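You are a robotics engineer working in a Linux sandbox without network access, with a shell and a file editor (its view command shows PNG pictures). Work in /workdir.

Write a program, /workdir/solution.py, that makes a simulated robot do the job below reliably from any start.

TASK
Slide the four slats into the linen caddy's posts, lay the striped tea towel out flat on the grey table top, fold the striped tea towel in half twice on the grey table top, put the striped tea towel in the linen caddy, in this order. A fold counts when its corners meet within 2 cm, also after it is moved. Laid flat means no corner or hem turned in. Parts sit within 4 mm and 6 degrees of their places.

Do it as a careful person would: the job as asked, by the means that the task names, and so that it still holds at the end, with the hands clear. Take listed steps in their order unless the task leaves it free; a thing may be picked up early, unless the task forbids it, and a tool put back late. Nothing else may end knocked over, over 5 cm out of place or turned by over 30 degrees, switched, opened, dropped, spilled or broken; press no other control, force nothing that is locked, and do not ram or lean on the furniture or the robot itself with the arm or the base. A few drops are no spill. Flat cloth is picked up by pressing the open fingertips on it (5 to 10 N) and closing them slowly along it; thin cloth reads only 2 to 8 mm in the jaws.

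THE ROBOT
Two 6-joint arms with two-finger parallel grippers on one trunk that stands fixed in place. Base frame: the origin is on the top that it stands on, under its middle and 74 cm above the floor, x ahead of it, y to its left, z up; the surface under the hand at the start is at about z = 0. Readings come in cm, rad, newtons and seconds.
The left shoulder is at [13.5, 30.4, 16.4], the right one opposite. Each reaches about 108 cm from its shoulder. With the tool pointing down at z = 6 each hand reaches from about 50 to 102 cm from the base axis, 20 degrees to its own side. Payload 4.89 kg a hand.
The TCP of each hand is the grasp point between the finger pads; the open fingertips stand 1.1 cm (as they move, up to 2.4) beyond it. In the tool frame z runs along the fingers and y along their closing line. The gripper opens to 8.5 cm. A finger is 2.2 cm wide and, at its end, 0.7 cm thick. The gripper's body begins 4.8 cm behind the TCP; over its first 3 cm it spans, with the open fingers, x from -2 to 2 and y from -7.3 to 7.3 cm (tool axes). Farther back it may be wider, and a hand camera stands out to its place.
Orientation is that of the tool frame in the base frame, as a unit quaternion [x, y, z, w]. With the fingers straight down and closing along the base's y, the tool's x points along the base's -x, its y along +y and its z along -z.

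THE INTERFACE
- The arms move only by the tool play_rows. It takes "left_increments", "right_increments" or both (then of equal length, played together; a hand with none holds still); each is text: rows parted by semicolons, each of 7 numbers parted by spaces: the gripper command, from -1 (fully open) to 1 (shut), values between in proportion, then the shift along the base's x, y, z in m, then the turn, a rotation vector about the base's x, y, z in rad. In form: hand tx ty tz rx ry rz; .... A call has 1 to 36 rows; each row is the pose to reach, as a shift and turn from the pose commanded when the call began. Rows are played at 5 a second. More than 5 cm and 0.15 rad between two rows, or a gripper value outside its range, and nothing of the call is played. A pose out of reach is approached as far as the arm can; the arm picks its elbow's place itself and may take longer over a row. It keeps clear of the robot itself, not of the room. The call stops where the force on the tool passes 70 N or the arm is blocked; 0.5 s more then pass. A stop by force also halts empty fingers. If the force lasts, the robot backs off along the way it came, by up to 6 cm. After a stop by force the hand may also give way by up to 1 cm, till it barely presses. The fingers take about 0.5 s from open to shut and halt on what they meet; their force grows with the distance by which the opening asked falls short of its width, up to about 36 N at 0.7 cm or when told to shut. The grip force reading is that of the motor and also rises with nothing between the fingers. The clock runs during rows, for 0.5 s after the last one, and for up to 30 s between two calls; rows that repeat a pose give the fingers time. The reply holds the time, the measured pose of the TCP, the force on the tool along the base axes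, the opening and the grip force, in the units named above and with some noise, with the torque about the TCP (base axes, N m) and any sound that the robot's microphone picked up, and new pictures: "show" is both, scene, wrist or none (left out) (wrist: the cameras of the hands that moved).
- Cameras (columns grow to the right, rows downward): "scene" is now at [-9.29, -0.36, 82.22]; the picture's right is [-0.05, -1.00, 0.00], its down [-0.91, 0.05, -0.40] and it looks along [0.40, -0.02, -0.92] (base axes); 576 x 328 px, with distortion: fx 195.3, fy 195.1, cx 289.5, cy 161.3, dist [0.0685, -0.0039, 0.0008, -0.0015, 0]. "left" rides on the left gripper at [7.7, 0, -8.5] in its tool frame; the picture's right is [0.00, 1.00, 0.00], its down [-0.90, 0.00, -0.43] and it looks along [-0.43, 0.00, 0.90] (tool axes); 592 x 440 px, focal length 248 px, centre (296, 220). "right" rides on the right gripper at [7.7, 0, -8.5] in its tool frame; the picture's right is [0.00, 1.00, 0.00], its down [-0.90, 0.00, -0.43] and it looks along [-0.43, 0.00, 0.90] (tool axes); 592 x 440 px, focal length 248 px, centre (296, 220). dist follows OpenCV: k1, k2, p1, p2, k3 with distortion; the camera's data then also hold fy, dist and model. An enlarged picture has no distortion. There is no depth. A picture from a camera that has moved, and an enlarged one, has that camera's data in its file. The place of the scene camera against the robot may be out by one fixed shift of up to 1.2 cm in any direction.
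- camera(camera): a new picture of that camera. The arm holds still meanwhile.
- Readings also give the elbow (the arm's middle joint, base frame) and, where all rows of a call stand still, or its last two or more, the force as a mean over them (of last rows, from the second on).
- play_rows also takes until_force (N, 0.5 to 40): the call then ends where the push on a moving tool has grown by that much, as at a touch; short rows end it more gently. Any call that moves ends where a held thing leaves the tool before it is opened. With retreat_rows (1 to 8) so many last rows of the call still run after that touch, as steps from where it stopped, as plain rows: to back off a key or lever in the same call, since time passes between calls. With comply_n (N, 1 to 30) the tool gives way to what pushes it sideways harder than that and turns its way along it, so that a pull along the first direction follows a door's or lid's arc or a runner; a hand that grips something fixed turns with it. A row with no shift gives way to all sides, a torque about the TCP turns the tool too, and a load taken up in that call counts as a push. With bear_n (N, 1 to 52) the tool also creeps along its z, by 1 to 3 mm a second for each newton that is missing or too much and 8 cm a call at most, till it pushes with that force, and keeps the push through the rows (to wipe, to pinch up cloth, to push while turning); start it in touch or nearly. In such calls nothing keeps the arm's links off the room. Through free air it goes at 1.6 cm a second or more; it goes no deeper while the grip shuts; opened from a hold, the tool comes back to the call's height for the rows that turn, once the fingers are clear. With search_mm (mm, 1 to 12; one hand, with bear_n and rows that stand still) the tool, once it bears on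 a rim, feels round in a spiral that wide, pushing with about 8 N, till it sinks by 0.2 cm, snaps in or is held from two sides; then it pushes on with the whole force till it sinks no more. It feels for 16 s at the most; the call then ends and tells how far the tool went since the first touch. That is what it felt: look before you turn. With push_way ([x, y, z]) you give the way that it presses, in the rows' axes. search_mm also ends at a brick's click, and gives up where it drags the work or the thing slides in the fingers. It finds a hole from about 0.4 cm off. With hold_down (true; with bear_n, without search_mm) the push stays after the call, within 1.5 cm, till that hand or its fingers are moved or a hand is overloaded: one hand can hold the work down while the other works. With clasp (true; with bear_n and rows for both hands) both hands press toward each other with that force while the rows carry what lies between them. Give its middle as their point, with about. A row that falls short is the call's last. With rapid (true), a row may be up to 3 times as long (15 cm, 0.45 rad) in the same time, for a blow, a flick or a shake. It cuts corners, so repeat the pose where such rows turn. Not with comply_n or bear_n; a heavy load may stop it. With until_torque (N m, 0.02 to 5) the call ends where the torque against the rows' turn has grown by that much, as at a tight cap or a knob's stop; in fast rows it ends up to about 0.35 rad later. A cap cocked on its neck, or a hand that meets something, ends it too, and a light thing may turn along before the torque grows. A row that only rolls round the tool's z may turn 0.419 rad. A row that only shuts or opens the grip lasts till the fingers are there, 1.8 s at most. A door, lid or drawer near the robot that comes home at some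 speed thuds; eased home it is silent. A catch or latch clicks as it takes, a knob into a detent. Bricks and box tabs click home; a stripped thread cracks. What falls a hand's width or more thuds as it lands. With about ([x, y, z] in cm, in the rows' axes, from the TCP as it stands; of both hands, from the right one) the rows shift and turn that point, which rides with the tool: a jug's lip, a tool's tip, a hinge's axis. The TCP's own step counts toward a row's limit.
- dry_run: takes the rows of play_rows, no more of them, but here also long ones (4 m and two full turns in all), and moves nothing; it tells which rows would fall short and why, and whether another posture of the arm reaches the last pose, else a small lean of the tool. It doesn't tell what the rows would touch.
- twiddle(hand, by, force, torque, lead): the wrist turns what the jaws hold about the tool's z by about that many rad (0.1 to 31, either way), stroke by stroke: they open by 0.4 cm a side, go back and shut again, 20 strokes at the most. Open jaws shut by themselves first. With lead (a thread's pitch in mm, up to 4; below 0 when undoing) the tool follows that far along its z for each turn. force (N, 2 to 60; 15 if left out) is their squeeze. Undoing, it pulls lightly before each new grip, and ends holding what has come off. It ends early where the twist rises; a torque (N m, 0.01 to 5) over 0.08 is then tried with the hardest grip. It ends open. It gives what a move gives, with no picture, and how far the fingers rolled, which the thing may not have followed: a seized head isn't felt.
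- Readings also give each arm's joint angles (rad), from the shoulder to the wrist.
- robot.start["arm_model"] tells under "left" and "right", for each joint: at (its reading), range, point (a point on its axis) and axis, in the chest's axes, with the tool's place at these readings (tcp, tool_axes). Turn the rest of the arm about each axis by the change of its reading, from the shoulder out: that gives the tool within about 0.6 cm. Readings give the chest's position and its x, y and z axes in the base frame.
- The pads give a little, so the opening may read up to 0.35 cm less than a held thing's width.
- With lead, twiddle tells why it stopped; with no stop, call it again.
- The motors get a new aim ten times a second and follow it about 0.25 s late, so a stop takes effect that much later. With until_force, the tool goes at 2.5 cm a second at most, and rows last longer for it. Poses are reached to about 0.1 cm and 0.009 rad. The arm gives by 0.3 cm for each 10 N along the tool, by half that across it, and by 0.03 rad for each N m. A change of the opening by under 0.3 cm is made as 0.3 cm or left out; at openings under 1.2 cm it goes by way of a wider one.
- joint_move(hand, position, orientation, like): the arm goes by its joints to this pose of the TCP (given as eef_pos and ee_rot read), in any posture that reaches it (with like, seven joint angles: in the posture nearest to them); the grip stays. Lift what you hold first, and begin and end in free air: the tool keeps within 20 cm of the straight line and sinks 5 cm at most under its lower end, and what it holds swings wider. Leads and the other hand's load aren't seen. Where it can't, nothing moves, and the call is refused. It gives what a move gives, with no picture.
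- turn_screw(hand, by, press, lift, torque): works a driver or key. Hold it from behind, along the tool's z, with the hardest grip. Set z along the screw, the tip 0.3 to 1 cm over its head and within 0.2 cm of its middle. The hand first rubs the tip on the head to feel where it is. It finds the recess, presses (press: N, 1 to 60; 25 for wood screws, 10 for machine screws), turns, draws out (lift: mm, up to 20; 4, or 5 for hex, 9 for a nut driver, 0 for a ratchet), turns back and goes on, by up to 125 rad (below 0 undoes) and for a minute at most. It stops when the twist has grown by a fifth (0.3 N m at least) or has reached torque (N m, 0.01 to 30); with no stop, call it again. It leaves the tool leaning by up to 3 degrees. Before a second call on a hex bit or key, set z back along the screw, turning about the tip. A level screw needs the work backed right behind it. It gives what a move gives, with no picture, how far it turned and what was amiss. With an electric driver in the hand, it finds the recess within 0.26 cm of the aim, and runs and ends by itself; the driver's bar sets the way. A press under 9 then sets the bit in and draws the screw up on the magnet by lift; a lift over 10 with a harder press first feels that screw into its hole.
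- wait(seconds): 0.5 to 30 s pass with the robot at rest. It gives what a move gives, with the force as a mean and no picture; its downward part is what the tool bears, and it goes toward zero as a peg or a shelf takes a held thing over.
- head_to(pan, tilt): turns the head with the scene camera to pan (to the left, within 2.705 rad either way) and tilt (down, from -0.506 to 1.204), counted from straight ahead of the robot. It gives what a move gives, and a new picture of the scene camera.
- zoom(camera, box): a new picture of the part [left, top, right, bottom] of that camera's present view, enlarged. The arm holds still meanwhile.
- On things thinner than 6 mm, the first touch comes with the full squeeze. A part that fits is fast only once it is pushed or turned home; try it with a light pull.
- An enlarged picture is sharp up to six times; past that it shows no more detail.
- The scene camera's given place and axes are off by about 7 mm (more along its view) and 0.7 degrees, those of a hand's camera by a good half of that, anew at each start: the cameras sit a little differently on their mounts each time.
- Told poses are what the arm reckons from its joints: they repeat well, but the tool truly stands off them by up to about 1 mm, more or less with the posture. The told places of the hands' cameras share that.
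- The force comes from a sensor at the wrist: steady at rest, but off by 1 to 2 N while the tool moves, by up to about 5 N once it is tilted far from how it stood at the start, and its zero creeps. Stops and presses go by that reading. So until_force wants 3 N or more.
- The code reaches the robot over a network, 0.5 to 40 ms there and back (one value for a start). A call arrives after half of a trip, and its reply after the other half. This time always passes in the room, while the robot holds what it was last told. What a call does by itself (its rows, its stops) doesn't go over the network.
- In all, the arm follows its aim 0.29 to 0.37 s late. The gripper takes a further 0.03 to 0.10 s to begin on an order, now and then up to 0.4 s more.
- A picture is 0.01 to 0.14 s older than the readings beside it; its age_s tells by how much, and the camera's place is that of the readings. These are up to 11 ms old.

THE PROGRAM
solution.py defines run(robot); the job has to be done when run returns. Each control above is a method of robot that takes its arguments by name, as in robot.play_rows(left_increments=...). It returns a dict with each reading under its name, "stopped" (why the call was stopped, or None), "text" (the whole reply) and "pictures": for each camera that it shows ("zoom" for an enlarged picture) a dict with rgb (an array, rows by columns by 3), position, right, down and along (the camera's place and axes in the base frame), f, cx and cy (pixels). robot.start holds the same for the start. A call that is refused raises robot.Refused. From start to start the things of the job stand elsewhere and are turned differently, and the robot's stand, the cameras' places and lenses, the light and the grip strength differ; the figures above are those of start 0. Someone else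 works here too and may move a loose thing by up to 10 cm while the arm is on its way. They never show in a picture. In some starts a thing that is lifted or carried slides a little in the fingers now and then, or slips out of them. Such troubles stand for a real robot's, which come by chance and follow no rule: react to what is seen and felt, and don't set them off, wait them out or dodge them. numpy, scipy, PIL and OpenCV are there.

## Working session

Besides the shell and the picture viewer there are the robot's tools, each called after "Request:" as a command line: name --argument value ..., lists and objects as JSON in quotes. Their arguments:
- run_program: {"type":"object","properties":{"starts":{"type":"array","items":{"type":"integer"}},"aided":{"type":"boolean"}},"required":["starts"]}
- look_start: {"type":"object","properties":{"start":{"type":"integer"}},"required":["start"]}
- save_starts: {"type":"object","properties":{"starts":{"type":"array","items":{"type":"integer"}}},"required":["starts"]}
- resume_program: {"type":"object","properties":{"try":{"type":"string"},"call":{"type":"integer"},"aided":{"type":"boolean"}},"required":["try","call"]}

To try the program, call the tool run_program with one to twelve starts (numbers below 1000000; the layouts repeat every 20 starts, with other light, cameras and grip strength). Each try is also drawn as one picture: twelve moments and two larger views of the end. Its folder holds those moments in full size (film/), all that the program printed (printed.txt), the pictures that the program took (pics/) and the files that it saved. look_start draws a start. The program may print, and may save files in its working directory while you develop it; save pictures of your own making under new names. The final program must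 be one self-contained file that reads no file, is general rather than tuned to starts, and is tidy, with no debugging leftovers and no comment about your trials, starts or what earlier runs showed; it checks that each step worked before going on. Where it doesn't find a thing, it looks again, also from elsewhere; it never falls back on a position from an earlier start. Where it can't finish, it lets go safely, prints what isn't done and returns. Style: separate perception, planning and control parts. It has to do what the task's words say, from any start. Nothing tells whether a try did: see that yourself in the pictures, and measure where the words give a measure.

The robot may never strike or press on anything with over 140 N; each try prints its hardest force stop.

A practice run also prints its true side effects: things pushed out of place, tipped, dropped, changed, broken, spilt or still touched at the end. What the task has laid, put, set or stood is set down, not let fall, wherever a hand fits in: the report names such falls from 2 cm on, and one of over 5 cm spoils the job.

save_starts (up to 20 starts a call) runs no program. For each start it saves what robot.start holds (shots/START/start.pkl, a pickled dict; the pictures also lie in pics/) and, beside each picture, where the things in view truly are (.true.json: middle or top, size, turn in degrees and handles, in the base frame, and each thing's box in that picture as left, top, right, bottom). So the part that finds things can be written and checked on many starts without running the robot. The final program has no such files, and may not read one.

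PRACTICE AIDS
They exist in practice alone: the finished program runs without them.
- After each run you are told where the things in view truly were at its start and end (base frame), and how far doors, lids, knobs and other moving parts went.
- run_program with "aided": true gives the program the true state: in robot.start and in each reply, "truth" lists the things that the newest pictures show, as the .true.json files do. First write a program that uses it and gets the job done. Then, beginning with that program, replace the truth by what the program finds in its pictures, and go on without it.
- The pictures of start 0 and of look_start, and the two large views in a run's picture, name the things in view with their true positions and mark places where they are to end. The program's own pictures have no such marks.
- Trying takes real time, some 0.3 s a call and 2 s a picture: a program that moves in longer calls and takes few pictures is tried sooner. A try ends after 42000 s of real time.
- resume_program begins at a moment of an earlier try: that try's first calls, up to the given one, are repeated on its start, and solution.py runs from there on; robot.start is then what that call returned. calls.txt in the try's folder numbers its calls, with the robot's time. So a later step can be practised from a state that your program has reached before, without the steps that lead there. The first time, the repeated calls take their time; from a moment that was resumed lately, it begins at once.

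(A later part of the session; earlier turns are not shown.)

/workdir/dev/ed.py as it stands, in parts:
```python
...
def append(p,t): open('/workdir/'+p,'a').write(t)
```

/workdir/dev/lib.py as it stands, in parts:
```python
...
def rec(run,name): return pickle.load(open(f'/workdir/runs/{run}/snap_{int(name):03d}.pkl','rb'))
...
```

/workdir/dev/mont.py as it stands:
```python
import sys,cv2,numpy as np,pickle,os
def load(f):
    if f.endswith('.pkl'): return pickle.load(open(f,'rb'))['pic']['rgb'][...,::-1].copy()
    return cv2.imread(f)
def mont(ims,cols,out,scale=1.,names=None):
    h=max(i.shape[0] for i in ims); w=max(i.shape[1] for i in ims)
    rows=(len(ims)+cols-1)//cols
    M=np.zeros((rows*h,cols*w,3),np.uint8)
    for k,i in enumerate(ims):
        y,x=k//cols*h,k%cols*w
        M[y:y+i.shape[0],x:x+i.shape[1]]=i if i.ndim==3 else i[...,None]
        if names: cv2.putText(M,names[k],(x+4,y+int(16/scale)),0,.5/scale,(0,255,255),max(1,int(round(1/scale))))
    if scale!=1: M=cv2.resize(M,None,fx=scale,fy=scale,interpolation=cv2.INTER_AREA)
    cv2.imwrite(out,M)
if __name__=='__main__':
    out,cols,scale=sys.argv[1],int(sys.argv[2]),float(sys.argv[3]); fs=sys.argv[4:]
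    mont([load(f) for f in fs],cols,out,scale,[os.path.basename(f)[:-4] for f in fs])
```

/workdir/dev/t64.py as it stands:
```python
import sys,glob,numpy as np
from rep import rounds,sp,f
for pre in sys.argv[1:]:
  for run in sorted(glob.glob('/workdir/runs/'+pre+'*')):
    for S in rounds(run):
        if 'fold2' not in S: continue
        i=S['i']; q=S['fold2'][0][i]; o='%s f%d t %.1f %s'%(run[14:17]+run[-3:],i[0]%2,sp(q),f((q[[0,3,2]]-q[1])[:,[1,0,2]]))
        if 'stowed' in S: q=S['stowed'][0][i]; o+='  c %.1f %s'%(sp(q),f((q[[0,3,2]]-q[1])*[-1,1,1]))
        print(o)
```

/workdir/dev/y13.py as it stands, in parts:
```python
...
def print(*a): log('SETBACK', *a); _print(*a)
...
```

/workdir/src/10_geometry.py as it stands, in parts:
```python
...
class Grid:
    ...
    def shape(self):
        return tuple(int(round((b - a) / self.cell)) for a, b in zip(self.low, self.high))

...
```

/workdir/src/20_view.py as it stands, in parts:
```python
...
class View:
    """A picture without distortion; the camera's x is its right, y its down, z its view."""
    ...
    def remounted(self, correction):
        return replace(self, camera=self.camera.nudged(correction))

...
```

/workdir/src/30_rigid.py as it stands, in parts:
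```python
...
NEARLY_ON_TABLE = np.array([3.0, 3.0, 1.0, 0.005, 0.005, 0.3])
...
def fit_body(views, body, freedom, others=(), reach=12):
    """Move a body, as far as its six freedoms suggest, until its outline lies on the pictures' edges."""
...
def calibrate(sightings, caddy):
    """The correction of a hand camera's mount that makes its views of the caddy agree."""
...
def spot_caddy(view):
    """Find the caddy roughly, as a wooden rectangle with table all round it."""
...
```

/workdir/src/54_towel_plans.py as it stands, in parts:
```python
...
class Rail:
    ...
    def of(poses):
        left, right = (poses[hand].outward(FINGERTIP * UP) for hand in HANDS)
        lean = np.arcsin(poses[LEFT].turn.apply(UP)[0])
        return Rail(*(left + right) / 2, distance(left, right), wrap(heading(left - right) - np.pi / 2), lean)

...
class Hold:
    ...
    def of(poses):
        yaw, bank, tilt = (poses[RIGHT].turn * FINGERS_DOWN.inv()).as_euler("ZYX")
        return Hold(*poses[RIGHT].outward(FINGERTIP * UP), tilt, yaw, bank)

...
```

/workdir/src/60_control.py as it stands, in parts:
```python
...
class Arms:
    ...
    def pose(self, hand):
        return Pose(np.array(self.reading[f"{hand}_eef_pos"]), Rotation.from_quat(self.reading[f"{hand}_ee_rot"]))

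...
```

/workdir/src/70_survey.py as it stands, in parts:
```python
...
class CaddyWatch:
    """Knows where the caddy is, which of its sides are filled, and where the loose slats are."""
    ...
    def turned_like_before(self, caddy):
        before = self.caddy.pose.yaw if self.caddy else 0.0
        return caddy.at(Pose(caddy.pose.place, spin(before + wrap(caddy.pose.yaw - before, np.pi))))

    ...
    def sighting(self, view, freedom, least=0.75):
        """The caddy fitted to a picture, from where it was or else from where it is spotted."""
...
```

```bash
cd /workdir && (cd dev && python3 t64.py 088 2>&1 | cut -c1-220); cut -c1-200 runs/088_start221/log.txt | head -30; cat src/30_rigid.py
```

```text
088214 f1 t 1.1 (-0.4 0.0 0.2) (-0.3 0.0 0.3) (0.3 0.8 0.3)  c 1.2 (-0.5 0.1 0.2) (-0.8 0.1 0.3) (-0.6 0.9 0.4)
088215 f1 t 1.1 (-0.1 -0.1 0.1) (0.7 0.2 0.4) (0.2 0.2 1.1)  c 1.4 (-0.4 -0.4 0.1) (0.1 -0.2 0.3) (-0.9 0.4 1.0)
088217 f0 t 1.2 (0.2 0.2 0.2) (0.7 -0.2 0.4) (0.9 0.1 0.8)  c 1.3 (-0.1 -0.2 0.2) (0.3 -0.9 0.4) (0.7 -0.8 0.8)
088218 f1 t 1.2 (-0.4 0.1 0.2) (0.8 0.3 0.3) (0.6 0.4 0.5)  c 1.1 (-0.4 0.0 0.2) (0.7 -0.1 0.4) (-0.3 0.1 0.5)
088219 f1 t 1.3 (-0.3 -0.2 0.2) (0.3 -0.5 0.2) (0.7 0.6 0.3)  c 1.0 (-0.4 -0.3 0.2) (-0.2 -0.6 0.3) (0.1 0.4 0.4)
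088220 f1 t 1.2 (-0.5 -0.2 0.2) (0.6 -0.3 0.2) (0.4 0.1 0.9)  c 1.0 (-0.7 -0.1 0.2) (0.2 -0.5 0.3) (-0.4 0.0 0.8)
088222 f1 t 1.4 (-0.3 -0.4 0.2) (1.1 -0.1 0.3) (0.7 0.4 0.5)  c 1.0 (-0.5 -0.3 0.2) (0.5 -0.2 0.3) (-0.1 0.4 0.5)
088223 f0 t 1.3 (-0.2 0.1 0.1) (0.2 0.5 0.3) (0.5 0.9 0.8)  c 1.0 (-0.3 -0.1 0.2) (-0.0 0.2 0.3) (0.2 0.4 0.9)
088224 f1 t 1.4 (-0.3 0.0 0.1) (0.8 -0.8 0.2) (0.5 -0.5 0.6)  c 1.4 (-0.3 0.0 0.1) (0.3 -1.3 0.2) (-0.2 -0.7 0.5)
088225 f0 t 1.7 (0.0 -0.1 0.2) (-0.2 0.6 0.3) (0.1 1.5 0.6)  c 1.7 (-0.3 -0.4 0.2) (-0.4 0.5 0.4) (-0.1 1.1 0.9)
#1 t=1.3 go/keep_trying/get_bearings/grip | l [47.06, 36.23, 24.19] y-0.1 F[0.0, 0.2, -0.2] T[-0.02, 0.01, 0.01] op2.24 | r [55.47, -8.6, 33.18] y0.0 F[0.1, 0.0, -0.2] T[0.01, 0.02, 0.01] op2.24 
#2 t=3.3 et_bearings/search/overview/travel/move/complete | l [57.97, 30.02, 36.02] y-0.1 F[-0.1, 0.3, -1.2] T[-0.03, -0.02, 0.01] op2.24 | r [58.02, -12.02, 36.01] y0.0 F[0.2, -0.9, -0.8] T[0.15, 0.0
#3 PIC scene go/keep_trying/get_bearings/search/overview/look ([[32.4, -29.8, 0.1], [35.9, -20.3, 0.1], [41.0, -20.1, 0.1], [53.1, -34.0, 0.1]], 0.21, 6.2)
#4 t=6.5 earings/calibrate/view_from/travel/move/complete | l [49.99, 25.01, 29.75] y-0.0 F[0.8, -0.5, 0.3] T[0.08, 0.1, 0.01] op2.24 | r [48.02, -41.96, 30.02] y0.0 F[0.3, -0.8, -1.2] T[0.13, 0.04, 0
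#5 t=7.5 eep_trying/get_bearings/calibrate/view_from/rest | l [50.0, 25.03, 29.75] y-0.0 F[0.6, -0.3, 0.2] T[0.05, 0.08, 0.02] op2.24 | r [48.03, -41.96, 30.02] y0.0 F[0.3, -0.6, -1.2] T[0.11, 0.04, 0
#6 PIC left eep_trying/get_bearings/calibrate/view_from/look ([[32.4, -29.8, 0.1], [35.9, -20.3, 0.1], [41.0, -20.1, 0.1], [53.1, -34.0, 0.1]], 0.21, 6.2)
#7 t=10.1 earings/calibrate/view_from/travel/move/complete | l [49.96, -5.03, 29.69] y0.0 F[0.6, 0.0, -0.6] T[0.0, 0.09, 0.03] op2.24 | r [48.02, -41.98, 30.02] y0.0 F[0.2, -0.7, -1.4] T[0.12, 0.03, 0
#8 t=11.2 eep_trying/get_bearings/calibrate/view_from/rest | l [49.97, -4.99, 29.71] y0.0 F[1.2, -0.5, -0.5] T[0.08, 0.18, 0.02] op2.24 | r [48.02, -41.97, 30.02] y0.0 F[0.3, -0.6, -1.6] T[0.1, 0.05, 
#9 PIC left eep_trying/get_bearings/calibrate/view_from/look ([[32.4, -29.8, 0.1], [35.9, -20.3, 0.1], [41.0, -20.1, 0.1], [53.1, -34.0, 0.1]], 0.21, 6.2)
#10 t=14.8 earings/calibrate/view_from/travel/move/complete | l [60.03, 5.03, 29.72] y-89.8 F[0.3, -0.2, -0.1] T[0.04, 0.03, 0.03] op2.24 | r [48.02, -41.97, 30.02] y0.0 F[0.4, -0.4, -1.4] T[0.08, 0.0
#11 t=15.8 eep_trying/get_bearings/calibrate/view_from/rest | l [60.03, 5.01, 29.73] y-89.7 F[0.8, 0.1, -0.4] T[-0.01, 0.09, 0.04] op2.24 | r [48.02, -41.97, 30.02] y0.0 F[0.3, -0.8, -1.1] T[0.13, 0.0
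#12 PIC left eep_trying/get_bearings/calibrate/view_from/look ([[32.4, -29.8, 0.1], [35.9, -20.3, 0.1], [41.0, -20.1, 0.1], [53.1, -34.0, 0.1]], 0.21, 6.2)
#13 t=18.5 earings/calibrate/view_from/travel/move/complete | l [29.99, 5.05, 29.76] y-89.7 F[0.8, -0.1, -0.2] T[0.04, 0.11, 0.03] op2.24 | r [48.02, -41.96, 30.02] y0.0 F[0.1, -0.4, -1.5] T[0.07, 0.0
#14 t=19.5 eep_trying/get_bearings/calibrate/view_from/rest | l [30.04, 5.05, 29.76] y-89.7 F[0.5, 0.0, -0.3] T[0.01, 0.06, 0.02] op2.24 | r [48.02, -41.96, 30.02] y0.0 F[0.7, -0.9, -1.5] T[0.15, 0.12
#15 PIC left eep_trying/get_bearings/calibrate/view_from/look ([[32.4, -29.8, 0.1], [35.9, -20.3, 0.1], [41.0, -20.1, 0.1], [53.1, -34.0, 0.1]], 0.21, 6.2)
SETBACK Setback: the left camera's views of the caddy don't agree
#16 t=27.8 go/keep_trying/stand_back/travel/move/complete | l [48.03, 54.02, 29.98] y0.0 F[0.7, -0.2, -0.1] T[0.04, 0.06, 0.02] op2.24 | r [48.03, -41.96, 30.02] y0.0 F[0.1, -0.7, -1.6] T[0.12, 0.03, 
#17 t=28.6 go/keep_trying/get_bearings/grip | l [48.03, 54.0, 29.98] y-0.1 F[0.5, -0.4, -0.4] T[0.06, 0.05, 0.02] op2.24 | r [48.03, -41.96, 30.02] y0.0 F[0.1, -0.4, -1.3] T[0.08, 0.03, 0.01] op2.24 
#18 t=31.4 et_bearings/search/overview/travel/move/complete | l [57.98, 29.98, 35.98] y-0.1 F[0.6, 0.0, 0.0] T[0.01, 0.11, 0.03] op2.24 | r [58.02, -11.96, 35.97] y0.0 F[0.1, -1.6, -1.4] T[0.24, 0.01,
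#19 PIC scene go/keep_trying/get_bearings/search/overview/look ([[32.4, -29.8, 0.1], [35.9, -20.3, 0.1], [41.0, -20.1, 0.1], [53.1, -34.0, 0.1]], 0.21, 6.2)
#20 t=34.6 earings/calibrate/view_from/travel/move/complete | l [49.98, 25.07, 29.78] y-0.1 F[0.7, -0.4, -0.3] T[0.07, 0.12, 0.03] op2.24 | r [47.98, -41.96, 30.01] y0.0 F[0.1, -0.2, -0.9] T[0.06, 0.0
#21 t=35.6 eep_trying/get_bearings/calibrate/view_from/rest | l [49.98, 25.07, 29.78] y0.0 F[0.5, -0.5, -0.6] T[0.08, 0.1, 0.02] op2.24 | r [47.98, -41.97, 30.0] y0.0 F[-0.3, -0.3, -0.9] T[0.06, -0.03
#22 PIC left eep_trying/get_bearings/calibrate/view_from/look ([[32.4, -29.8, 0.1], [35.9, -20.3, 0.1], [41.0, -20.1, 0.1], [53.1, -34.0, 0.1]], 0.21, 6.2)
#23 t=38.3 earings/calibrate/view_from/travel/move/complete | l [49.97, -5.04, 29.7] y-0.1 F[-0.5, -0.1, -0.2] T[0.01, -0.06, 0.01] op2.24 | r [47.97, -41.99, 30.0] y0.0 F[-0.2, -0.4, -0.8] T[0.07, -0
#24 t=39.3 eep_trying/get_bearings/calibrate/view_from/rest | l [49.97, -5.0, 29.71] y-0.1 F[-0.3, -0.3, -0.1] T[0.03, -0.03, 0.01] op2.24 | r [47.97, -41.98, 30.0] y0.0 F[-0.3, -0.4, -1.2] T[0.08, -0
#25 PIC left eep_trying/get_bearings/calibrate/view_from/look ([[32.4, -29.8, 0.1], [35.9, -20.3, 0.1], [41.0, -20.1, 0.1], [53.1, -34.0, 0.1]], 0.21, 6.2)
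#26 t=43.0 earings/calibrate/view_from/travel/move/complete | l [59.97, 5.05, 29.73] y-89.8 F[0.5, -0.5, 0.0] T[0.08, 0.07, 0.03] op2.24 | r [47.98, -41.97, 30.0] y0.0 F[0.0, -0.4, -0.9] T[0.07, 0.01,
#27 t=44.0 eep_trying/get_bearings/calibrate/view_from/rest | l [59.96, 5.04, 29.72] y-89.7 F[0.6, -0.4, -0.1] T[0.06, 0.08, 0.03] op2.24 | r [47.98, -41.97, 30.0] y0.0 F[0.1, -0.4, -1.0] T[0.07, 0.03
#28 PIC left eep_trying/get_bearings/calibrate/view_from/look ([[32.4, -29.8, 0.1], [35.9, -20.3, 0.1], [41.0, -20.1, 0.1], [53.1, -34.0, 0.1]], 0.21, 6.2)
#29 t=46.7 earings/calibrate/view_from/travel/move/complete | l [29.92, 5.02, 29.74] y-89.7 F[0.9, -0.4, 0.8] T[0.08, 0.12, 0.03] op2.24 | r [47.97, -41.97, 30.0] y0.0 F[0.1, -0.6, -0.9] T[0.1, 0.03, 


# ======================================================================================
# Perception: the caddy and the slats
# ======================================================================================

TONE_STEP = {WARMTH: 0.35, GREENNESS: 0.08}


def caddy_blocks():
    """The caddy as blocks (low corner, high corner): its floor, and four slotted posts."""
    blocks = [[[*-CADDY_HALF, 0.0], [*CADDY_HALF, CADDY_FLOOR]]]
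    inner, deep = -POST_HALF, -POST_HALF - SLOT_DEPTH
    post = np.array([[[inner, inner], [POST_HALF, POST_HALF]],
                     [[deep, SLOT_HALF], [inner, POST_HALF]], [[deep, inner], [inner, -SLOT_HALF]],
                     [[SLOT_HALF, deep], [POST_HALF, inner]], [[inner, deep], [-SLOT_HALF, inner]]])
    for signs in itertools.product((-1, 1), repeat=2):
        for low, high in np.sort((post + POST_PLACE) * signs, axis=1):
            blocks.append([[*low, CADDY_FLOOR], [*high, POST_TOP]])
    return np.array(blocks)


@dataclass(frozen=True)
class Body:
    """A rigid thing that is made of blocks, with the tone that tells it from its background."""
    blocks: np.ndarray
    pose: Pose
    tone: int

    def at(self, pose):
        return replace(self, pose=pose)

    def corners(self):
        low, high = self.blocks[:, 0].min(0), self.blocks[:, 1].max(0)
        return self.pose.outward(list(itertools.product(*zip(low, high))))

    def gap(self, points):
        """How near the nearest of these points comes to the body."""
        points = self.pose.inward(points)[:, None]
        outside = np.maximum(self.blocks[:, 0] - points, points - self.blocks[:, 1])
        return float(outside.max(axis=-1).min())

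    def crosses(self, starts, ends):
        """Which of these stretches pass through the body."""
        starts = self.pose.inward(starts)[:, None]
        ways = self.pose.inward(ends).reshape(-1, 1, 3) - starts
        ways = np.where(np.abs(ways) < 1e-9, 1e-9, ways)
        a, b = (self.blocks[:, 0] - starts) / ways, (self.blocks[:, 1] - starts) / ways
        enter, leave = np.minimum(a, b).max(-1), np.maximum(a, b).min(-1)
        return np.any((enter < leave) & (leave > 0) & (enter < 1), axis=1)


def caddy_body(pose):
    return Body(caddy_blocks(), pose, WARMTH)


def slat_body(length, pose):
    """A slat; its frame lies at its middle, with x along it and y through it."""
    half = np.array([length, SLAT_THICKNESS, SLAT_HEIGHT]) / 2
    return Body(np.array([[-half, half]]), pose, GREENNESS)


def slat_length(slat):
    return float(2 * slat.blocks[0, 1, 0])


def outline(body, eye, others, clear):
    """Points of the outline, with tangents and normals, that have so much clear space behind them."""
    local_eye = body.pose.inward(eye)
    points, tangents, normals = [], [], []
    for (low, high), axis, a, b in itertools.product(body.blocks, range(3), (-1, 1), (-1, 1)):
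        tangent, first, second = np.roll(np.eye(3), -axis, axis=0)
        faces = a * first + b * second
        middle = (low + high) / 2 + faces * ((high - low) / 2 - EDGE_RADIUS)
        sight = local_eye - middle
        if (a * first @ sight > 0) == (b * second @ sight > 0):
            continue
        normal = unit(np.cross(tangent, sight))
        normal *= np.sign(normal @ faces)
        reach = max((high - low)[axis] / 2 - 0.22, 0.0)
        count = int(np.ceil(6 * np.sqrt(reach))) + 1
        for along in np.linspace(-reach, reach, count):
            points.append(middle + along * tangent + EDGE_RADIUS * normal)
            tangents.append(tangent)
            normals.append(normal)
    points, tangents, normals = np.array(points), np.array(tangents), np.array(normals)
    beside = body.pose.outward(points + 0.12 * normals)
    onward = unit(beside - eye)
    free = beside[:, 2] > 0.3
    for thing in (body, *others):
        free &= ~thing.crosses(beside + onward * (clear if thing.tone == body.tone else 0.0), eye)
    return points[free], tangents[free], normals[free]


@dataclass(frozen=True)
class EdgeMatches:
    """Points of a body's outline, and where a picture shows the edge that belongs to each."""
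    view: View
    points: np.ndarray
    pixels: np.ndarray
    across: np.ndarray
    expected: int

    def errors(self, pose, correction=None):
        view = self.view if correction is None else self.view.remounted(correction)
        return np.sum((view.pixels(pose.outward(self.points)) - self.pixels) * self.across, axis=1)


def match_edges(view, body, reach, others=(), by_tone=False):
    """Look within so many pixels of the outline for the end of the body's tone, or for any edge."""
    points, tangents, normals = outline(body, view.camera.place, others, 20.0 if by_tone else 0.5)
    if not len(points):
        return EdgeMatches(view, points, points[:, :2], points[:, :2], 0)
    pixels = view.pixels(body.pose.outward(points))
    along = unit(view.pixels(body.pose.outward(points + 0.1 * tangents)) - pixels)
    across = along[:, ::-1] * [1, -1]
    outside = view.pixels(body.pose.outward(points + 0.1 * normals)) - pixels
    across *= np.sign(np.sum(across * outside, axis=1, keepdims=True))
    steps = np.arange(-reach - 2, reach + 2.1, 0.5)
    line = pixels[:, None] + steps[:, None] * across[:, None]
    profile = np.mean([view.colours(line + k * along[:, None]) for k in (-1.5, 0, 1.5)], axis=0)
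    if by_tone:
        tone = tones(profile)[..., body.tone] / TONE_STEP[body.tone]
        tone = np.minimum(tone, tone.min(axis=1, keepdims=True) + 1.0)
        strength = -ndimage.gaussian_filter1d(tone, 2.0, axis=1, order=1) / 0.04
    else:
        strength = np.linalg.norm(ndimage.gaussian_filter1d(profile, 1.2, axis=1, order=1), axis=2) / 2.5
    inner = strength[:, 1:-1]
    peaks = np.where((inner > strength[:, :-2]) & (inner >= strength[:, 2:]), inner, 0.0)
    scores = peaks * np.exp(-0.5 * (steps[1:-1] / reach) ** 2) * (np.abs(steps[1:-1]) <= reach)
    rows, best = np.arange(len(points)), np.argmax(scores, axis=1) + 1
    before, top, after = (strength[rows, best + k] for k in (-1, 0, 1))
    offsets = steps[best] + 0.25 * (after - before) / np.maximum(2 * top - before - after, 1e-6)
    shown = view.shows(pixels, reach + 3)
    found = shown & (scores.max(axis=1) > 1.0)
    pixels = pixels + offsets[:, None] * across
    return EdgeMatches(view, points[found], pixels[found], across[found], int(shown.sum()))


ON_TABLE = np.array([3.0, 3.0, 1e-4, 1e-5, 1e-5, 0.3])
NEARLY_ON_TABLE = np.array([3.0, 3.0, 1.0, 0.005, 0.005, 0.3])
ANY_WAY = np.array([0.5, 0.5, 0.5, 0.1, 0.05, 0.05])


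@dataclass(frozen=True)
class Fit:
    body: Body
    matches: list

    @property
    def agreement(self):
        """The share of the outline that lies on an edge."""
        close = sum(np.sum(np.abs(each.errors(self.body.pose)) < 1.3) for each in self.matches)
        return float(close) / max(sum(each.expected for each in self.matches), 12)


def fit_body(views, body, freedom, others=(), reach=12):
    """Move a body, as far as its six freedoms suggest, until its outline lies on the pictures' edges."""
    first = body.pose
    change = np.zeros(6)
    for reach, by_tone in ((reach, True), (5, True), (2.5, False), (2, False)):
        matches = [match_edges(view, body, reach, others, by_tone) for view in views]

        def errors(guess):
            return np.concatenate([*(each.errors(first.nudged(guess * freedom)) for each in matches), 0.5 * guess])

        if sum(len(each.points) for each in matches) >= 12:
            change = least_squares(errors, change, loss="cauchy", f_scale=reach / 4).x
        body = body.at(first.nudged(change * freedom))
    return Fit(body, matches)


def calibrate(sightings, caddy):
    """The correction of a hand camera's mount that makes its views of the caddy agree."""
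    spread = np.array([0.4, 0.4, 0.4, 0.007, 0.007, 0.007])

    def placed(guess):
        return caddy.pose.nudged([guess[6], guess[7], 0.0, 0.0, 0.0, guess[8] * 0.05])

    def errors(guess):
        seen = [m.errors(placed(guess), guess[:6] * spread) + guess[9] for m in sightings]
        return np.concatenate([*seen, 0.5 * guess[:6]])

    guess = least_squares(errors, np.zeros(10), loss="soft_l1").x
    guess = least_squares(errors, guess, loss="cauchy", f_scale=0.6).x
    return guess[:6] * spread, caddy.at(placed(guess)), float(np.median(np.abs(errors(guess))))


def oblong(half, angle, cell, size):
    """A mask of a turned rectangle in the middle of a square of cells."""
    offsets = (np.moveaxis(np.indices((size, size)), 0, -1) - size // 2) * cell
    along = direction(angle)
    return (np.abs(offsets @ along) < half[0]) & (np.abs(offsets @ left_of(along)) < half[1])


def spot_caddy(view):
    """Find the caddy roughly, as a wooden rectangle with table all round it."""
    grid = Grid((0.0, -60.0), (90.0, 70.0), 0.5)
    rgb, seen = view.from_above(grid, CADDY_FLOOR)
    wood = np.clip((tones_against_table(rgb, seen)[..., WARMTH] - 0.1) / 0.2, 0, 1)
    wood = np.where(seen, wood, 0.3).astype(np.float32)
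    best_score, best = 0.55, None
    for angle in np.radians(np.arange(-90, 90, 1.5)):
        inside, whole = (oblong(CADDY_HALF + rim, angle, grid.cell, 91) for rim in (0.0, 1.7))
        band = inside & ~oblong(CADDY_HALF - 2.0, angle, grid.cell, 91)
        around = whole & ~inside
        pattern = 0.5 * (inside / inside.sum() + band / band.sum()) - around / around.sum()
        scores = cv2.filter2D(wood, -1, pattern.astype(np.float32))
        cell = np.unravel_index(np.argmax(scores), scores.shape)
        if scores[cell] > best_score:
            best_score, best = scores[cell], Pose(at_height(grid.places(cell)), spin(angle))
    return best and caddy_body(best)


def slat_colour(rgb):
    """How much each pixel looks like a slat, from -1 to 1; glare bleaches their green to white."""
    tone = cv2.GaussianBlur(tones_against_table(rgb), (0, 0), 0.7)
    green = np.where(tone[..., WARMTH] > -0.25, np.clip((tone[..., GREENNESS] - 0.02) / 0.012, -1, 1), -1.0)
    return np.where(rgb[..., 1] > 246, np.where(rgb[..., 2] > 222, 1.0, -1.0), green).astype(np.float32)


def spot_green(view):
    """The middle and the direction of each patch that has the colour of the slats."""
    grid = Grid((10.0, -50.0), (80.0, 70.0), 0.4)
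    rgb, seen = view.from_above(grid, SLAT_TOP / 2)
    tone = tones_against_table(rgb, seen)
    green = ndimage.binary_opening(seen & (tone[..., GREENNESS] > 0.032) & (tone[..., WARMTH] > -0.18))
    labels, count = ndimage.label(ndimage.binary_dilation(green, iterations=3))
    patches = [grid.places(np.argwhere(green & (labels == k + 1))) for k in range(count)]
    return [(patch.mean(axis=0), heading(main_axis(patch))) for patch in patches if len(patch) > 60]


class SlatEvidence:
    """The green in several pictures that the slats known so far don't account for."""

    def __init__(self, views, known):
        self.views = views
        self.maps = [slat_colour(view.rgb) for view in views]
        for slat in known:
            self.discount(slat)

    def discount(self, slat):
        for view, green in zip(self.views, self.maps):
            hull = cv2.convexHull(view.pixels(slat.corners()).round().astype(np.int32))
            cv2.fillConvexPoly(green, hull, 0.0)
            cv2.polylines(green, [hull], True, 0.0, 3)

    def at(self, points):
        return np.array([ndimage.map_coordinates(green, np.moveaxis(view.pixels(points), -1, 0)[::-1], order=0)
                         for view, green in zip(self.views, self.maps)])

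    def lumps(self, middle):
        """The connected parts of space that are green from every side, the largest first."""
        grid = Grid(tuple(middle[:2] - 26), tuple(middle[:2] + 26), 0.3)
        points = np.array([grid.points(z) for z in np.arange(0.3, 11.5, 0.4)])
        green = self.at(points)
        labels, _ = ndimage.label((green.min(axis=0) >= 0) & (green.sum(axis=0) > 1.2), np.ones((3, 3, 3)))
        sizes = np.bincount(labels.ravel())[1:]
        return [points[labels == k + 1] for k in np.argsort(-sizes)[:5] if sizes[k] > 150]

    def cover(self, slat, places, turns):
        """For each pose, the green area that the slat would cover, less the area that isn't green."""
        half = slat.blocks[0, 1]
        rim = [(y, z) for y in (-1, 1) for z in np.linspace(-0.85, 0.85, 6)] + [(0, -1), (0, 1)]
        skin = np.array([(x, *rim[k * 5 % len(rim)]) for k, x in enumerate(np.linspace(-1, 1, 16 * len(rim)))])
        on_face = np.abs(skin[:, 1]) == 1
        points = places[:, None] + (skin * half) @ turns.inv().as_matrix()
        total = 0.0
        for view, green in zip(self.views, self.at(points)):
            sight = np.abs(turns.inv().apply(unit(places - view.camera.place)))
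            total += green[:, on_face].mean(axis=1) * sight[:, 1] * half[2]
            total += green[:, ~on_face].mean(axis=1) * sight[:, 2] * half[1]
        return total * half[0]

    def best_cover(self, lump, length, standing):
        """Search at random, ever more narrowly, for the pose in which a slat covers this lump best."""
        axis, middle = main_axis(lump), (lump.min(axis=0) + lump.max(axis=0)) / 2
        mean = np.r_[middle, heading(axis), -np.arcsin(axis[2]), 0.0]
        spread = np.array([1.0, 1.0, 1.0, 0.04, 0.06, 1.2])
        if standing:
            mean[[2, 4]], spread[[2, 4, 5]] = (SLAT_TOP - SLAT_HEIGHT / 2, 0.0), 0.0
        slat, chance = slat_body(length, None), np.random.default_rng(0)
        guesses = mean + spread * chance.normal(size=(100 if standing else 900, 6))
        for _ in range(8 if standing else 20):
            scores = self.cover(slat, guesses[:, :3], Rotation.from_euler("ZYX", guesses[:, 3:]))
            best = guesses[np.argsort(-scores)[:10]]
            spread *= 0.85
            guesses = np.r_[best, np.tile(best, (12, 1)) + 0.4 * spread * chance.normal(size=(120, 6))]
        best[0, 5] = wrap(best[0, 5], np.pi)
        return scores.max(), slat.at(Pose(best[0, :3], Rotation.from_euler("ZYX", best[0, 3:])))


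def find_slats(views, middle, caddy, known, lengths):
    """Find slats of these lengths, standing, leaning or lying, beside the ones that are known."""
    evidence, guesses = SlatEvidence(views, known), []
    for lump in evidence.lumps(middle):
        if np.ptp(lump @ main_axis(lump)) > SHORT_SLAT / 2:
            covers = [[evidence.best_cover(lump, length, standing) for length in lengths] for standing in (True, False)]
            guesses.append([max(each, key=lambda cover: cover[0])[1] for each in covers])
    found = []
    for group in guesses:
        others = [caddy, *known, *(other[0] for other in guesses if other is not group)]
        fit = max((fit_body(views, guess, ANY_WAY, others, 5) for guess in group), key=lambda each: each.agreement)
        if fit.agreement > 0.6 and all(distance(fit.body.pose.place, slat.pose.place) > 1 for slat in found):
            found.append(fit.body)
    return found
```

```bash
cd /workdir && cat src/20_view.py src/10_geometry.py | head -180; cat dev/smoke.py | head -40; ls dev | tr '\n' ' '
```

```text
# ======================================================================================
# Perception: pictures
# ======================================================================================

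@dataclass(frozen=True)
class View:
    """A picture without distortion; the camera's x is its right, y its down, z its view."""
    rgb: np.ndarray
    camera: Pose
    focal: float
    centre: np.ndarray

    @staticmethod
    def of(picture):
        axes = np.array([picture["right"], picture["down"], picture["along"]], float)
        camera = Pose(np.array(picture["position"], float), Rotation.from_matrix(axes.T))
        centre = np.array([picture["cx"], picture["cy"]], float) - 0.5
        return View(np.asarray(picture["rgb"]), camera, float(picture["f"]), centre)

    @property
    def size(self):
        return np.array(self.rgb.shape[1::-1])

    def remounted(self, correction):
        return replace(self, camera=self.camera.nudged(correction))

    def pixels(self, points):
        points = np.asarray(points, float)
        local = self.camera.inward(points.reshape(-1, 3)).reshape(points.shape)
        return self.centre + self.focal * local[..., :2] / np.maximum(local[..., 2:], 0.1)

    def shows(self, pixels, margin=0):
        return np.all((pixels >= margin) & (pixels <= self.size - 1 - margin), axis=-1)

    def colours(self, pixels):
        return cv2.remap(self.rgb.astype(np.float32), pixels.astype(np.float32), None,
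                         cv2.INTER_LINEAR, borderMode=cv2.BORDER_REPLICATE)

    def from_above(self, grid, z):
        """The picture laid on a level plane, and the cells that it covers."""
        pixels = self.pixels(grid.points(z))
        return self.colours(pixels), self.shows(pixels)


LIGHTNESS, WARMTH, GREENNESS = range(3)


def tones(rgb):
    """Lightness, warmth (red over blue) and greenness, on a logarithmic scale."""
    red, green, blue = np.moveaxis(np.log(rgb + 12.0), -1, 0)
    return np.stack([(red + green + blue) / 3, red - blue, green - (0.7 * red + 0.3 * blue)], -1)


def tones_against_table(rgb, seen=None):
    """Tones of a picture, counted from those of the table, which is its commonest greyish colour."""
    tone = tones(cv2.GaussianBlur(rgb.astype(np.float32), (0, 0), 0.7))
    samples = tone.reshape(-1, 3) if seen is None else tone[seen]
    counts, bins = np.histogram(samples[:, WARMTH], np.arange(-0.4, 0.25, 0.02))
    warmth = bins[np.argmax(ndimage.uniform_filter1d(counts, 3))] + 0.01
    table = samples[np.abs(samples[:, WARMTH] - warmth) < 0.06]
    return tone - np.median(table if len(table) else samples, axis=0)


# ======================================================================================
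# Geometry
# ======================================================================================

def unit(vector):
    vector = np.asarray(vector, float)
    return vector / np.maximum(np.linalg.norm(vector, axis=-1, keepdims=True), 1e-9)


def distance(a, b):
    return float(np.linalg.norm(np.subtract(a, b)))


def heading(vector):
    return float(np.arctan2(vector[1], vector[0]))


def direction(angle):
    return np.array([np.cos(angle), np.sin(angle)])


def left_of(vector):
    return np.array([-vector[1], vector[0]])


def at_height(xy, z=0.0):
    return np.array([xy[0], xy[1], z], float)


def wrap(angle, period=2 * np.pi):
    return (angle + period / 2) % period - period / 2


def spin(angle):
    return Rotation.from_rotvec(angle * UP)


def main_axis(points):
    return np.linalg.eigh(np.cov(points.T))[1][:, -1]


def block(middle, half, top):
    """The eight corners of an upright block that stands on the table."""
    signs = itertools.product((-1, 1), (-1, 1), (0, 1))
    return np.array([[middle[0] + a * half[0], middle[1] + b * half[1], c * top] for a, b, c in signs])


@dataclass(frozen=True)
class Pose:
    place: np.ndarray
    turn: Rotation

    @property
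    def yaw(self):
        return heading(self.turn.apply([1.0, 0.0, 0.0]))

    def outward(self, points):
        """From this frame to the base frame."""
        return self.turn.apply(points) + self.place

    def inward(self, points):
        """From the base frame to this frame."""
        return self.turn.inv().apply(np.asarray(points) - self.place)

    def shifted(self, shift):
        return Pose(self.place + shift, self.turn)

    def nudged(self, change):
        """Moved by a shift and a rotation vector, both in its own axes."""
        return Pose(self.outward(change[:3]), self.turn * Rotation.from_rotvec(change[3:]))

    def near(self, other, length, angle):
        return distance(self.place, other.place) < length and (self.turn * other.turn.inv()).magnitude() < angle

    def inverse(self):
        return Pose(self.inward(np.zeros(3)), self.turn.inv())

    def __mul__(self, other):
        return Pose(self.outward(other.place), self.turn * other.turn)


@dataclass(frozen=True)
class Grid:
    """A map of the table from above: rows run along x and columns along y."""
    low: tuple
    high: tuple
    cell: float

    @property
    def shape(self):
        return tuple(int(round((b - a) / self.cell)) for a, b in zip(self.low, self.high))

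    def places(self, cells):
        return np.add(self.low, np.asarray(cells, float) * self.cell)

    def cells(self, places):
        return (np.asarray(places, float)[..., :2] - self.low) / self.cell

    def points(self, z):
        flat = self.places(np.moveaxis(np.indices(self.shape), 0, -1))
        return np.dstack([flat, np.full(self.shape, z)])

    def sample(self, image, places):
        cells = np.moveaxis(self.cells(places), -1, 0)
        return ndimage.map_coordinates(image.astype(np.float32), cells, order=1)
from looks import *
import lib
class Fake:
    class Refused(Exception): pass
    def __init__(s):
        s.start=pickle.load(open('/workdir/shots/2/start.pkl','rb')); s.r={k:v for k,v in s.start.items() if k!='pictures'}; s.r['text']=''; s.r['stopped']=None; s.t=0
    def play_rows(s,**kw):
        for h in HANDS:
            if h+'_increments' in kw:
                R=np.array([r.split() for r in kw[h+'_increments'].split(';')],float); assert len(R)<=36 and np.abs(R[:,0]).max()<=1
                D=np.diff(np.r_[np.zeros((1,7)),R],axis=0); rot=Rotation.from_rotvec(np.r_[np.zeros((1,3)),R[:,4:]])
                assert np.linalg.norm(D[:,1:4],axis=1).max()<=.05 and (rot[1:]*rot[:-1].inv()).magnitude().max()<=.15,'step'
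                s.r[h+'_eef_pos']=list(np.array(s.r[h+'_eef_pos'])+100*R[-1,1:4]); s.r[h+'_ee_rot']=list((rot[-1]*Rotation.from_quat(s.r[h+'_ee_rot'])).as_quat()); s.r[h+'_opening']=max((1-R[-1,0])*4.25,.3)
                if reach_to_spare(h,np.array(s.r[h+'_eef_pos']))<0: print('far',h,s.r[h+'_eef_pos'])
        s.t+=len(R)*.2+.7; return dict(s.r)
    def wait(s,seconds): s.t+=seconds+.5; return dict(s.r)
def towel(run,p):
    r=rec(run,p); return Towel.on_table(View.of(r['pic']).remounted(corr(run)[r['cam']]),room_of(int(run.split('start')[1])))
if __name__=='__main__':
  for run,ps in (('057_start62',(283,302,326)),('056_start44',(235,254,273))):
    rb=Fake(); arms=Arms(rb); cams=Cameras(rb,arms); cams.look=lambda *a:None; w=CaddyWatch(arms,cams); f=TowelFolder(arms,cams,w); f.room=room_of(int(run[-2:])); w.caddy=f.room.caddy
    T=[towel(run,p) for p in ps]
    f.hands.touch=lambda h: arms.shift([h],-1.5*UP); f.hands.tighten=lambda s:42.5; f.look=lambda *a:T[1]; w.measure=lambda:None; f.look_into_caddy=lambda:None
    lib.TUNE.update(low=1.3,keep=1.0,arch=[(0.2,10,.6),(.5,18,0,0,-.3)]); e=hem_ends(T[0],f.room); f.take_hem(e); f.lay_out(); f.smooth_corners(T[0]); T[0].lies_flat=lambda:False; f.smooth_corners(T[0]); print(rb.t); f.fold_lengthwise(T[0]); print(rb.t); f.fold_across(T[1]); print(rb.t); f.stow(T[2]); print(rb.t, arms.aims[RIGHT].place)
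    for t,c,i in ((T[1],FAR_RIGHT,5),(T[2],FAR_LEFT,7)): print(t.oblong().round(1).tolist(),[(p.place,p.yaw) for p in edge_slide(t,c,i,(50,-73))])
    print([[p.place.round() for p in w.viewpoints(h)][:4] for h in HANDS])
base0.py base10.py base11.py base12.py base6.py base7.py base8.py base9.py common.py e.py e1.py e2.py e3.py e4.py e5.py e6.py e7.py e8.py ed.py harness.py lg.sh lib.py looks.py lp.sh mont.py peeks.py precheck.py rep.py seq.py set_fold2.pkl set_hem.pkl set_stowed.pkl sh.sh slatlog.py smoke.py smoke6.py smoke7.py smoke8.py t1.py t10.py t11.py t12.py t13.py t14.py t15.py t16.py t17.py t18.py t19.py t2.py t20.py t21.py t22.py t23.py t24.py t25.py t26.py t27.py t28.py t29.py t3.py t30.py t31.py t32.py t33.py t34.py t35.py t36.py t37.py t38.py t39.py t4.py t40.py t41.py t42.py t43.py t44.py t45.py t46.py t47.py t48.py t49.py t5.py t50.py t51.py t52.py t53.py t54.py t55.py t56.py t6.py t60.py t61.py t62.py t63.py t64.py t65.py t7.py t8.py t9.py x1.py x2.py x3.py x4.py x5.py x6.py x7.py x8.py y1.py y10.py y11.py y12.py y13.py y2.py y3.py y4.py y5.py y6.py y7.py y8.py y9.py z1.py zbase.py 
```

```bash
cd /workdir && mkdir -p v && python3 - <<'E'
import pickle, numpy as np, cv2
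ims=[]
for n in (3,6,9,12,15):
    d=pickle.load(open(f'runs/088_start221/snap_{n:03d}.pkl','rb')); im=d['pic']['rgb']; print(im.shape)
    ims.append(cv2.resize(im,(int(im.shape[1]*330/im.shape[0]),330)))
a=np.hstack(ims[:2]); b=np.hstack(ims[2:]); w=max(a.shape[1],b.shape[1])
pad=lambda x: np.pad(x,((0,0),(0,w-x.shape[1]),(0,0)))
cv2.imwrite('v/a.png',np.vstack([pad(a),pad(b)])[...,::-1])
E
```

```text
(326, 576, 3)
(440, 592, 3)
(440, 592, 3)
(440, 592, 3)
(440, 592, 3)
```

View /workdir/v/a.png

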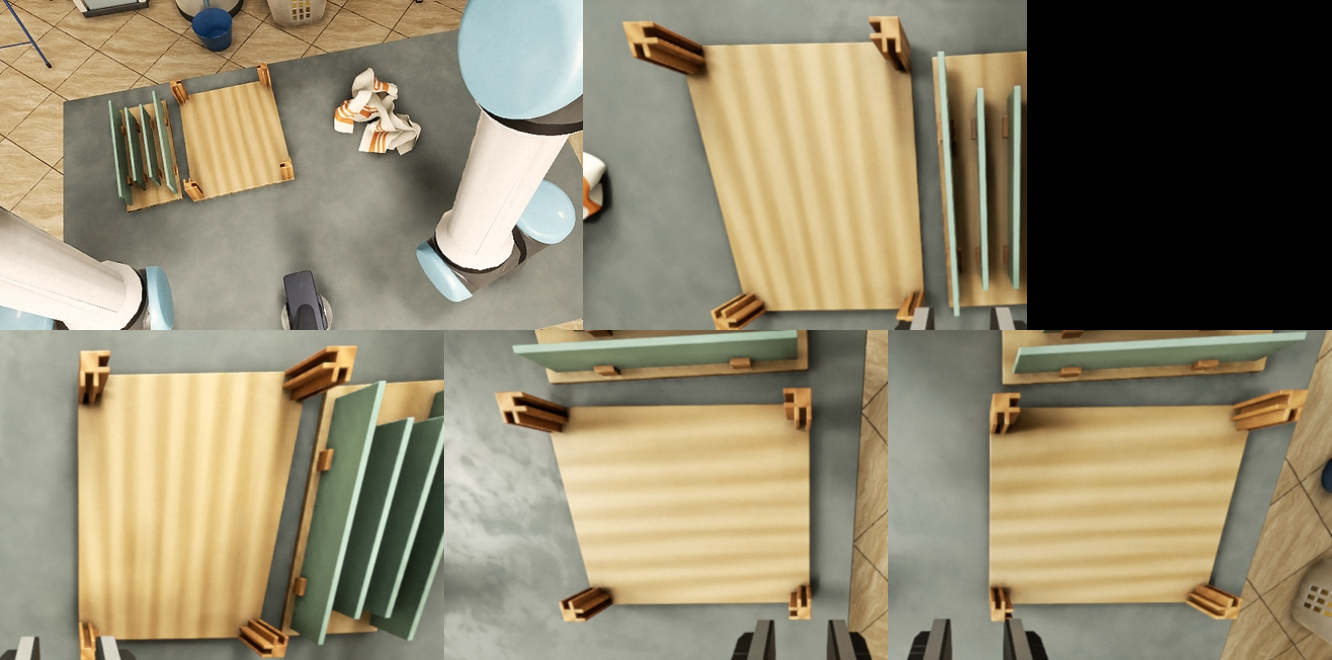

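```bash
cd /workdir/dev && cat lib.py looks.py | head -60; cat > t66.py <<'E'
from looks import *
import sys
run='088_start221'
sc=View.of(rec(run,3)['pic'])
cad=spot_caddy(sc); print('spot',cad.pose.place,np.degrees(cad.pose.yaw))
views=[View.of(rec(run,n)['pic']) for n in (6,9,12,15)]
rb=None
class A: pass
w=CaddyWatch(None,None); w.caddy=cad
correction=np.zeros(6)
for least in (0.5,0.75):
    for v in views:
        v=v.remounted(correction)
        for g in (w.caddy,spot_caddy(v)):
            if g is None: print('none'); continue
            g=w.turned_like_before(g)
            f=fit_body([v],g,NEARLY_ON_TABLE); print(least,g.pose.place.round(1),round(np.degrees(g.pose.yaw),1),'->',f.body.pose.place.round(2),round(np.degrees(f.body.pose.yaw),1),round(f.agreement,2))
    fits=[w.sighting(v.remounted(correction),NEARLY_ON_TABLE,least) for v in views]
    s=[replace(f.matches[0],view=v) for v,f in zip(views,fits) if f]
    correction,caddy,err=calibrate(s,w.caddy); print(len(s),correction.round(4),caddy.pose.place,err)
E
python3 t66.py
```

```text
import glob,pickle,json,sys,time,os
for _f in sorted(glob.glob('/workdir/src/*.py')): exec(compile(open(_f).read(),_f,'exec'),globals())
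from mont import mont
np.set_printoptions(precision=3,suppress=True,linewidth=170)
def snap(run,name): return View.of(pickle.load(open(f'/workdir/runs/{run}/snap_{name}.pkl','rb'))['pic'])
def truth0(s): return json.load(open(f'/workdir/shots/{s%20}/pics/000_scene.true.json'))['things']
def drawm(m,pose,s=2):
    im=cv2.resize(m.view.rgb[...,::-1],None,fx=s,fy=s,interpolation=cv2.INTER_CUBIC); e=m.errors(pose)
    for p,q,x in zip(m.view.pixels(pose.outward(m.points)),m.pixels,e):
        cv2.circle(im,tuple(np.round((p+.5)*s-.5).astype(int).tolist()),1,(255,0,0) if abs(x)<1 else (0,0,255),-1)
    return im
def rec(run,name): return pickle.load(open(f'/workdir/runs/{run}/snap_{int(name):03d}.pkl','rb'))
def tagged(run,tag):
    L=open(f'/workdir/runs/{run}/log.txt').read().split('\n')
    return ['%03d'%int(L[i-1].split()[0][1:]) for i,l in enumerate(L) if l.startswith(tag)]
def pics(run,pat=''):
    return ['%03d'%int(l.split()[0][1:]) for l in open(f'/workdir/runs/{run}/log.txt') if ' PIC ' in l and pat in l]
def u8(x,lo=0,hi=1): return np.clip((np.asarray(x,float)-lo)/(hi-lo)*255,0,255).astype(np.uint8)
def room_of(s):
    T=truth0(s); c=[t for t in T if t['name']=='linen caddy'][0]; tb=[t for t in T if 'table' in t['name']][0]
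    return Room(tb['top'][0]+39.5,tb['top'][1]-59.45,caddy_body(Pose(at_height(c['centre']),spin(np.radians(c['yaw']-90)))))
def draw_towel(v,room,truth=None,box=((-46,3),(-2,72)),scale=1.):
    rgb,seen=v.from_above(TOWEL_MAP,CLOTH_TOP); im=rgb[...,::-1].astype(np.uint8).copy(); im[~seen]=0; t=Towel.on_table(v,room)
    px=lambda p: tuple(int(round(x)) for x in TOWEL_MAP.cells(p)[::-1])
    if t:
        cv2.polylines(im,[np.array([px(p) for p in t.outline])],True,(0,0,255),1)
        for c in t.corners:
            cv2.circle(im,px(c.place),4,(0,255,0) if c.is_true else (255,0,255),1)
            if c.score>0: cv2.line(im,px(c.place),px(c.place+5*c.score*c.hem),(0,200,0),2)
    for th in truth or []:
        for c in th.get('own_corners',[]): cv2.circle(im,px(c),2,(255,0,0),-1)
    a=TOWEL_MAP.cells([room.far+box[0][0],room.right+box[1][0]]).astype(int).clip(0); b=TOWEL_MAP.cells([room.far+box[0][1],room.right+box[1][1]]).astype(int)
    im=im[a[0]:b[0],a[1]:b[1]][::-1,::-1]
    return t,cv2.resize(im,None,fx=scale,fy=scale,interpolation=cv2.INTER_AREA)
import sys; sys.path.insert(0,'/workdir/dev')
from lib import *
import re
def corr(run):
    L=[l for l in open(f'/workdir/runs/{run}/log.txt') if l.startswith('CORR')]
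    return {l.split()[1]:np.array(l.split()[2:],float) for l in L}
if __name__=='__main__':
  scale=float(sys.argv[1]); rows=[]
  for run in sys.argv[2:]:
    run=os.path.basename(run); s=int(run.split('start')[1]); ims=[]
    for p in pics(run,'k/overview'):
        r=rec(run,p); t,im=draw_towel(View.of(r['pic']).remounted(corr(run).get(r['cam'],np.zeros(6))),room_of(s),r['truth'],scale=scale)
        im=np.ascontiguousarray(im); cv2.putText(im,f'{s}:{p}',(2,12),0,.4,(0,255,255)); ims.append(im)
    rows.append(ims)
  n=max(map(len,rows)); n=min(n,int(1600/rows[0][0].shape[1]))
  mont([im for r in rows for im in r+[r[0]*0]*(-len(r)%n)],n,'/workdir/v/a.png')
spot [45. 10.  0.] -88.5
0.5 [45. 10.  0.] -88.5 -> [44.6  10.97 -0.27] -88.5 0.3
0.5 [46.5  8.   0. ] -178.5 -> [46.23  8.11  0.03] -179.0 0.87
0.5 [45. 10.  0.] -88.5 -> [44.66 11.11 -3.33] -89.2 0.32
0.5 [46.5  8.   0. ] -0.0 -> [46.06  8.13 -0.05] 1.1 0.91
0.5 [45. 10.  0.] -88.5 -> [44.33 10.89 -0.31] -87.1 0.22
0.5 [47.   8.5  0. ] -178.5 -> [46.46  8.37 -0.04] -178.9 0.94
0.5 [45. 10.  0.] -88.5 -> [45.17 10.84 -2.9 ] -85.0 0.45
0.5 [46.5  8.5  0. ] -178.5 -> [46.49  8.51 -0.03] -179.0 0.9
4 [-0.005  0.506  0.16   0.005 -0.001  0.004] [46.487  8.092  0.   ] 0.49271916593373416
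0.75 [45. 10.  0.] -88.5 -> [44.87 10.97 -0.27] -88.8 0.29
0.75 [46.5  8.   0. ] -178.5 -> [46.49  8.11  0.03] -179.2 0.88
0.75 [45. 10.  0.] -88.5 -> [43.98 10.64 -0.62] -86.3 0.24
0.75 [46.5  8.   0. ] -0.0 -> [46.46  8.13 -0.04] 0.8 0.91
0.75 [45. 10.  0.] -88.5 -> [45.   10.95 -0.28] -89.9 0.26
0.75 [47.  8.  0.] -0.0 -> [46.46  8.09 -0.04] 0.8 0.94
0.75 [45. 10.  0.] -88.5 -> [45.1  10.1  -0.33] -87.6 0.3
0.75 [46.5  8.   0. ] -178.5 -> [46.49  8.09 -0.02] -179.2 0.9
4 [79.186 37.289 14.234  0.379 -0.946 -0.704] [ 68.318 -20.572   0.   ] 39.03823124950671
```

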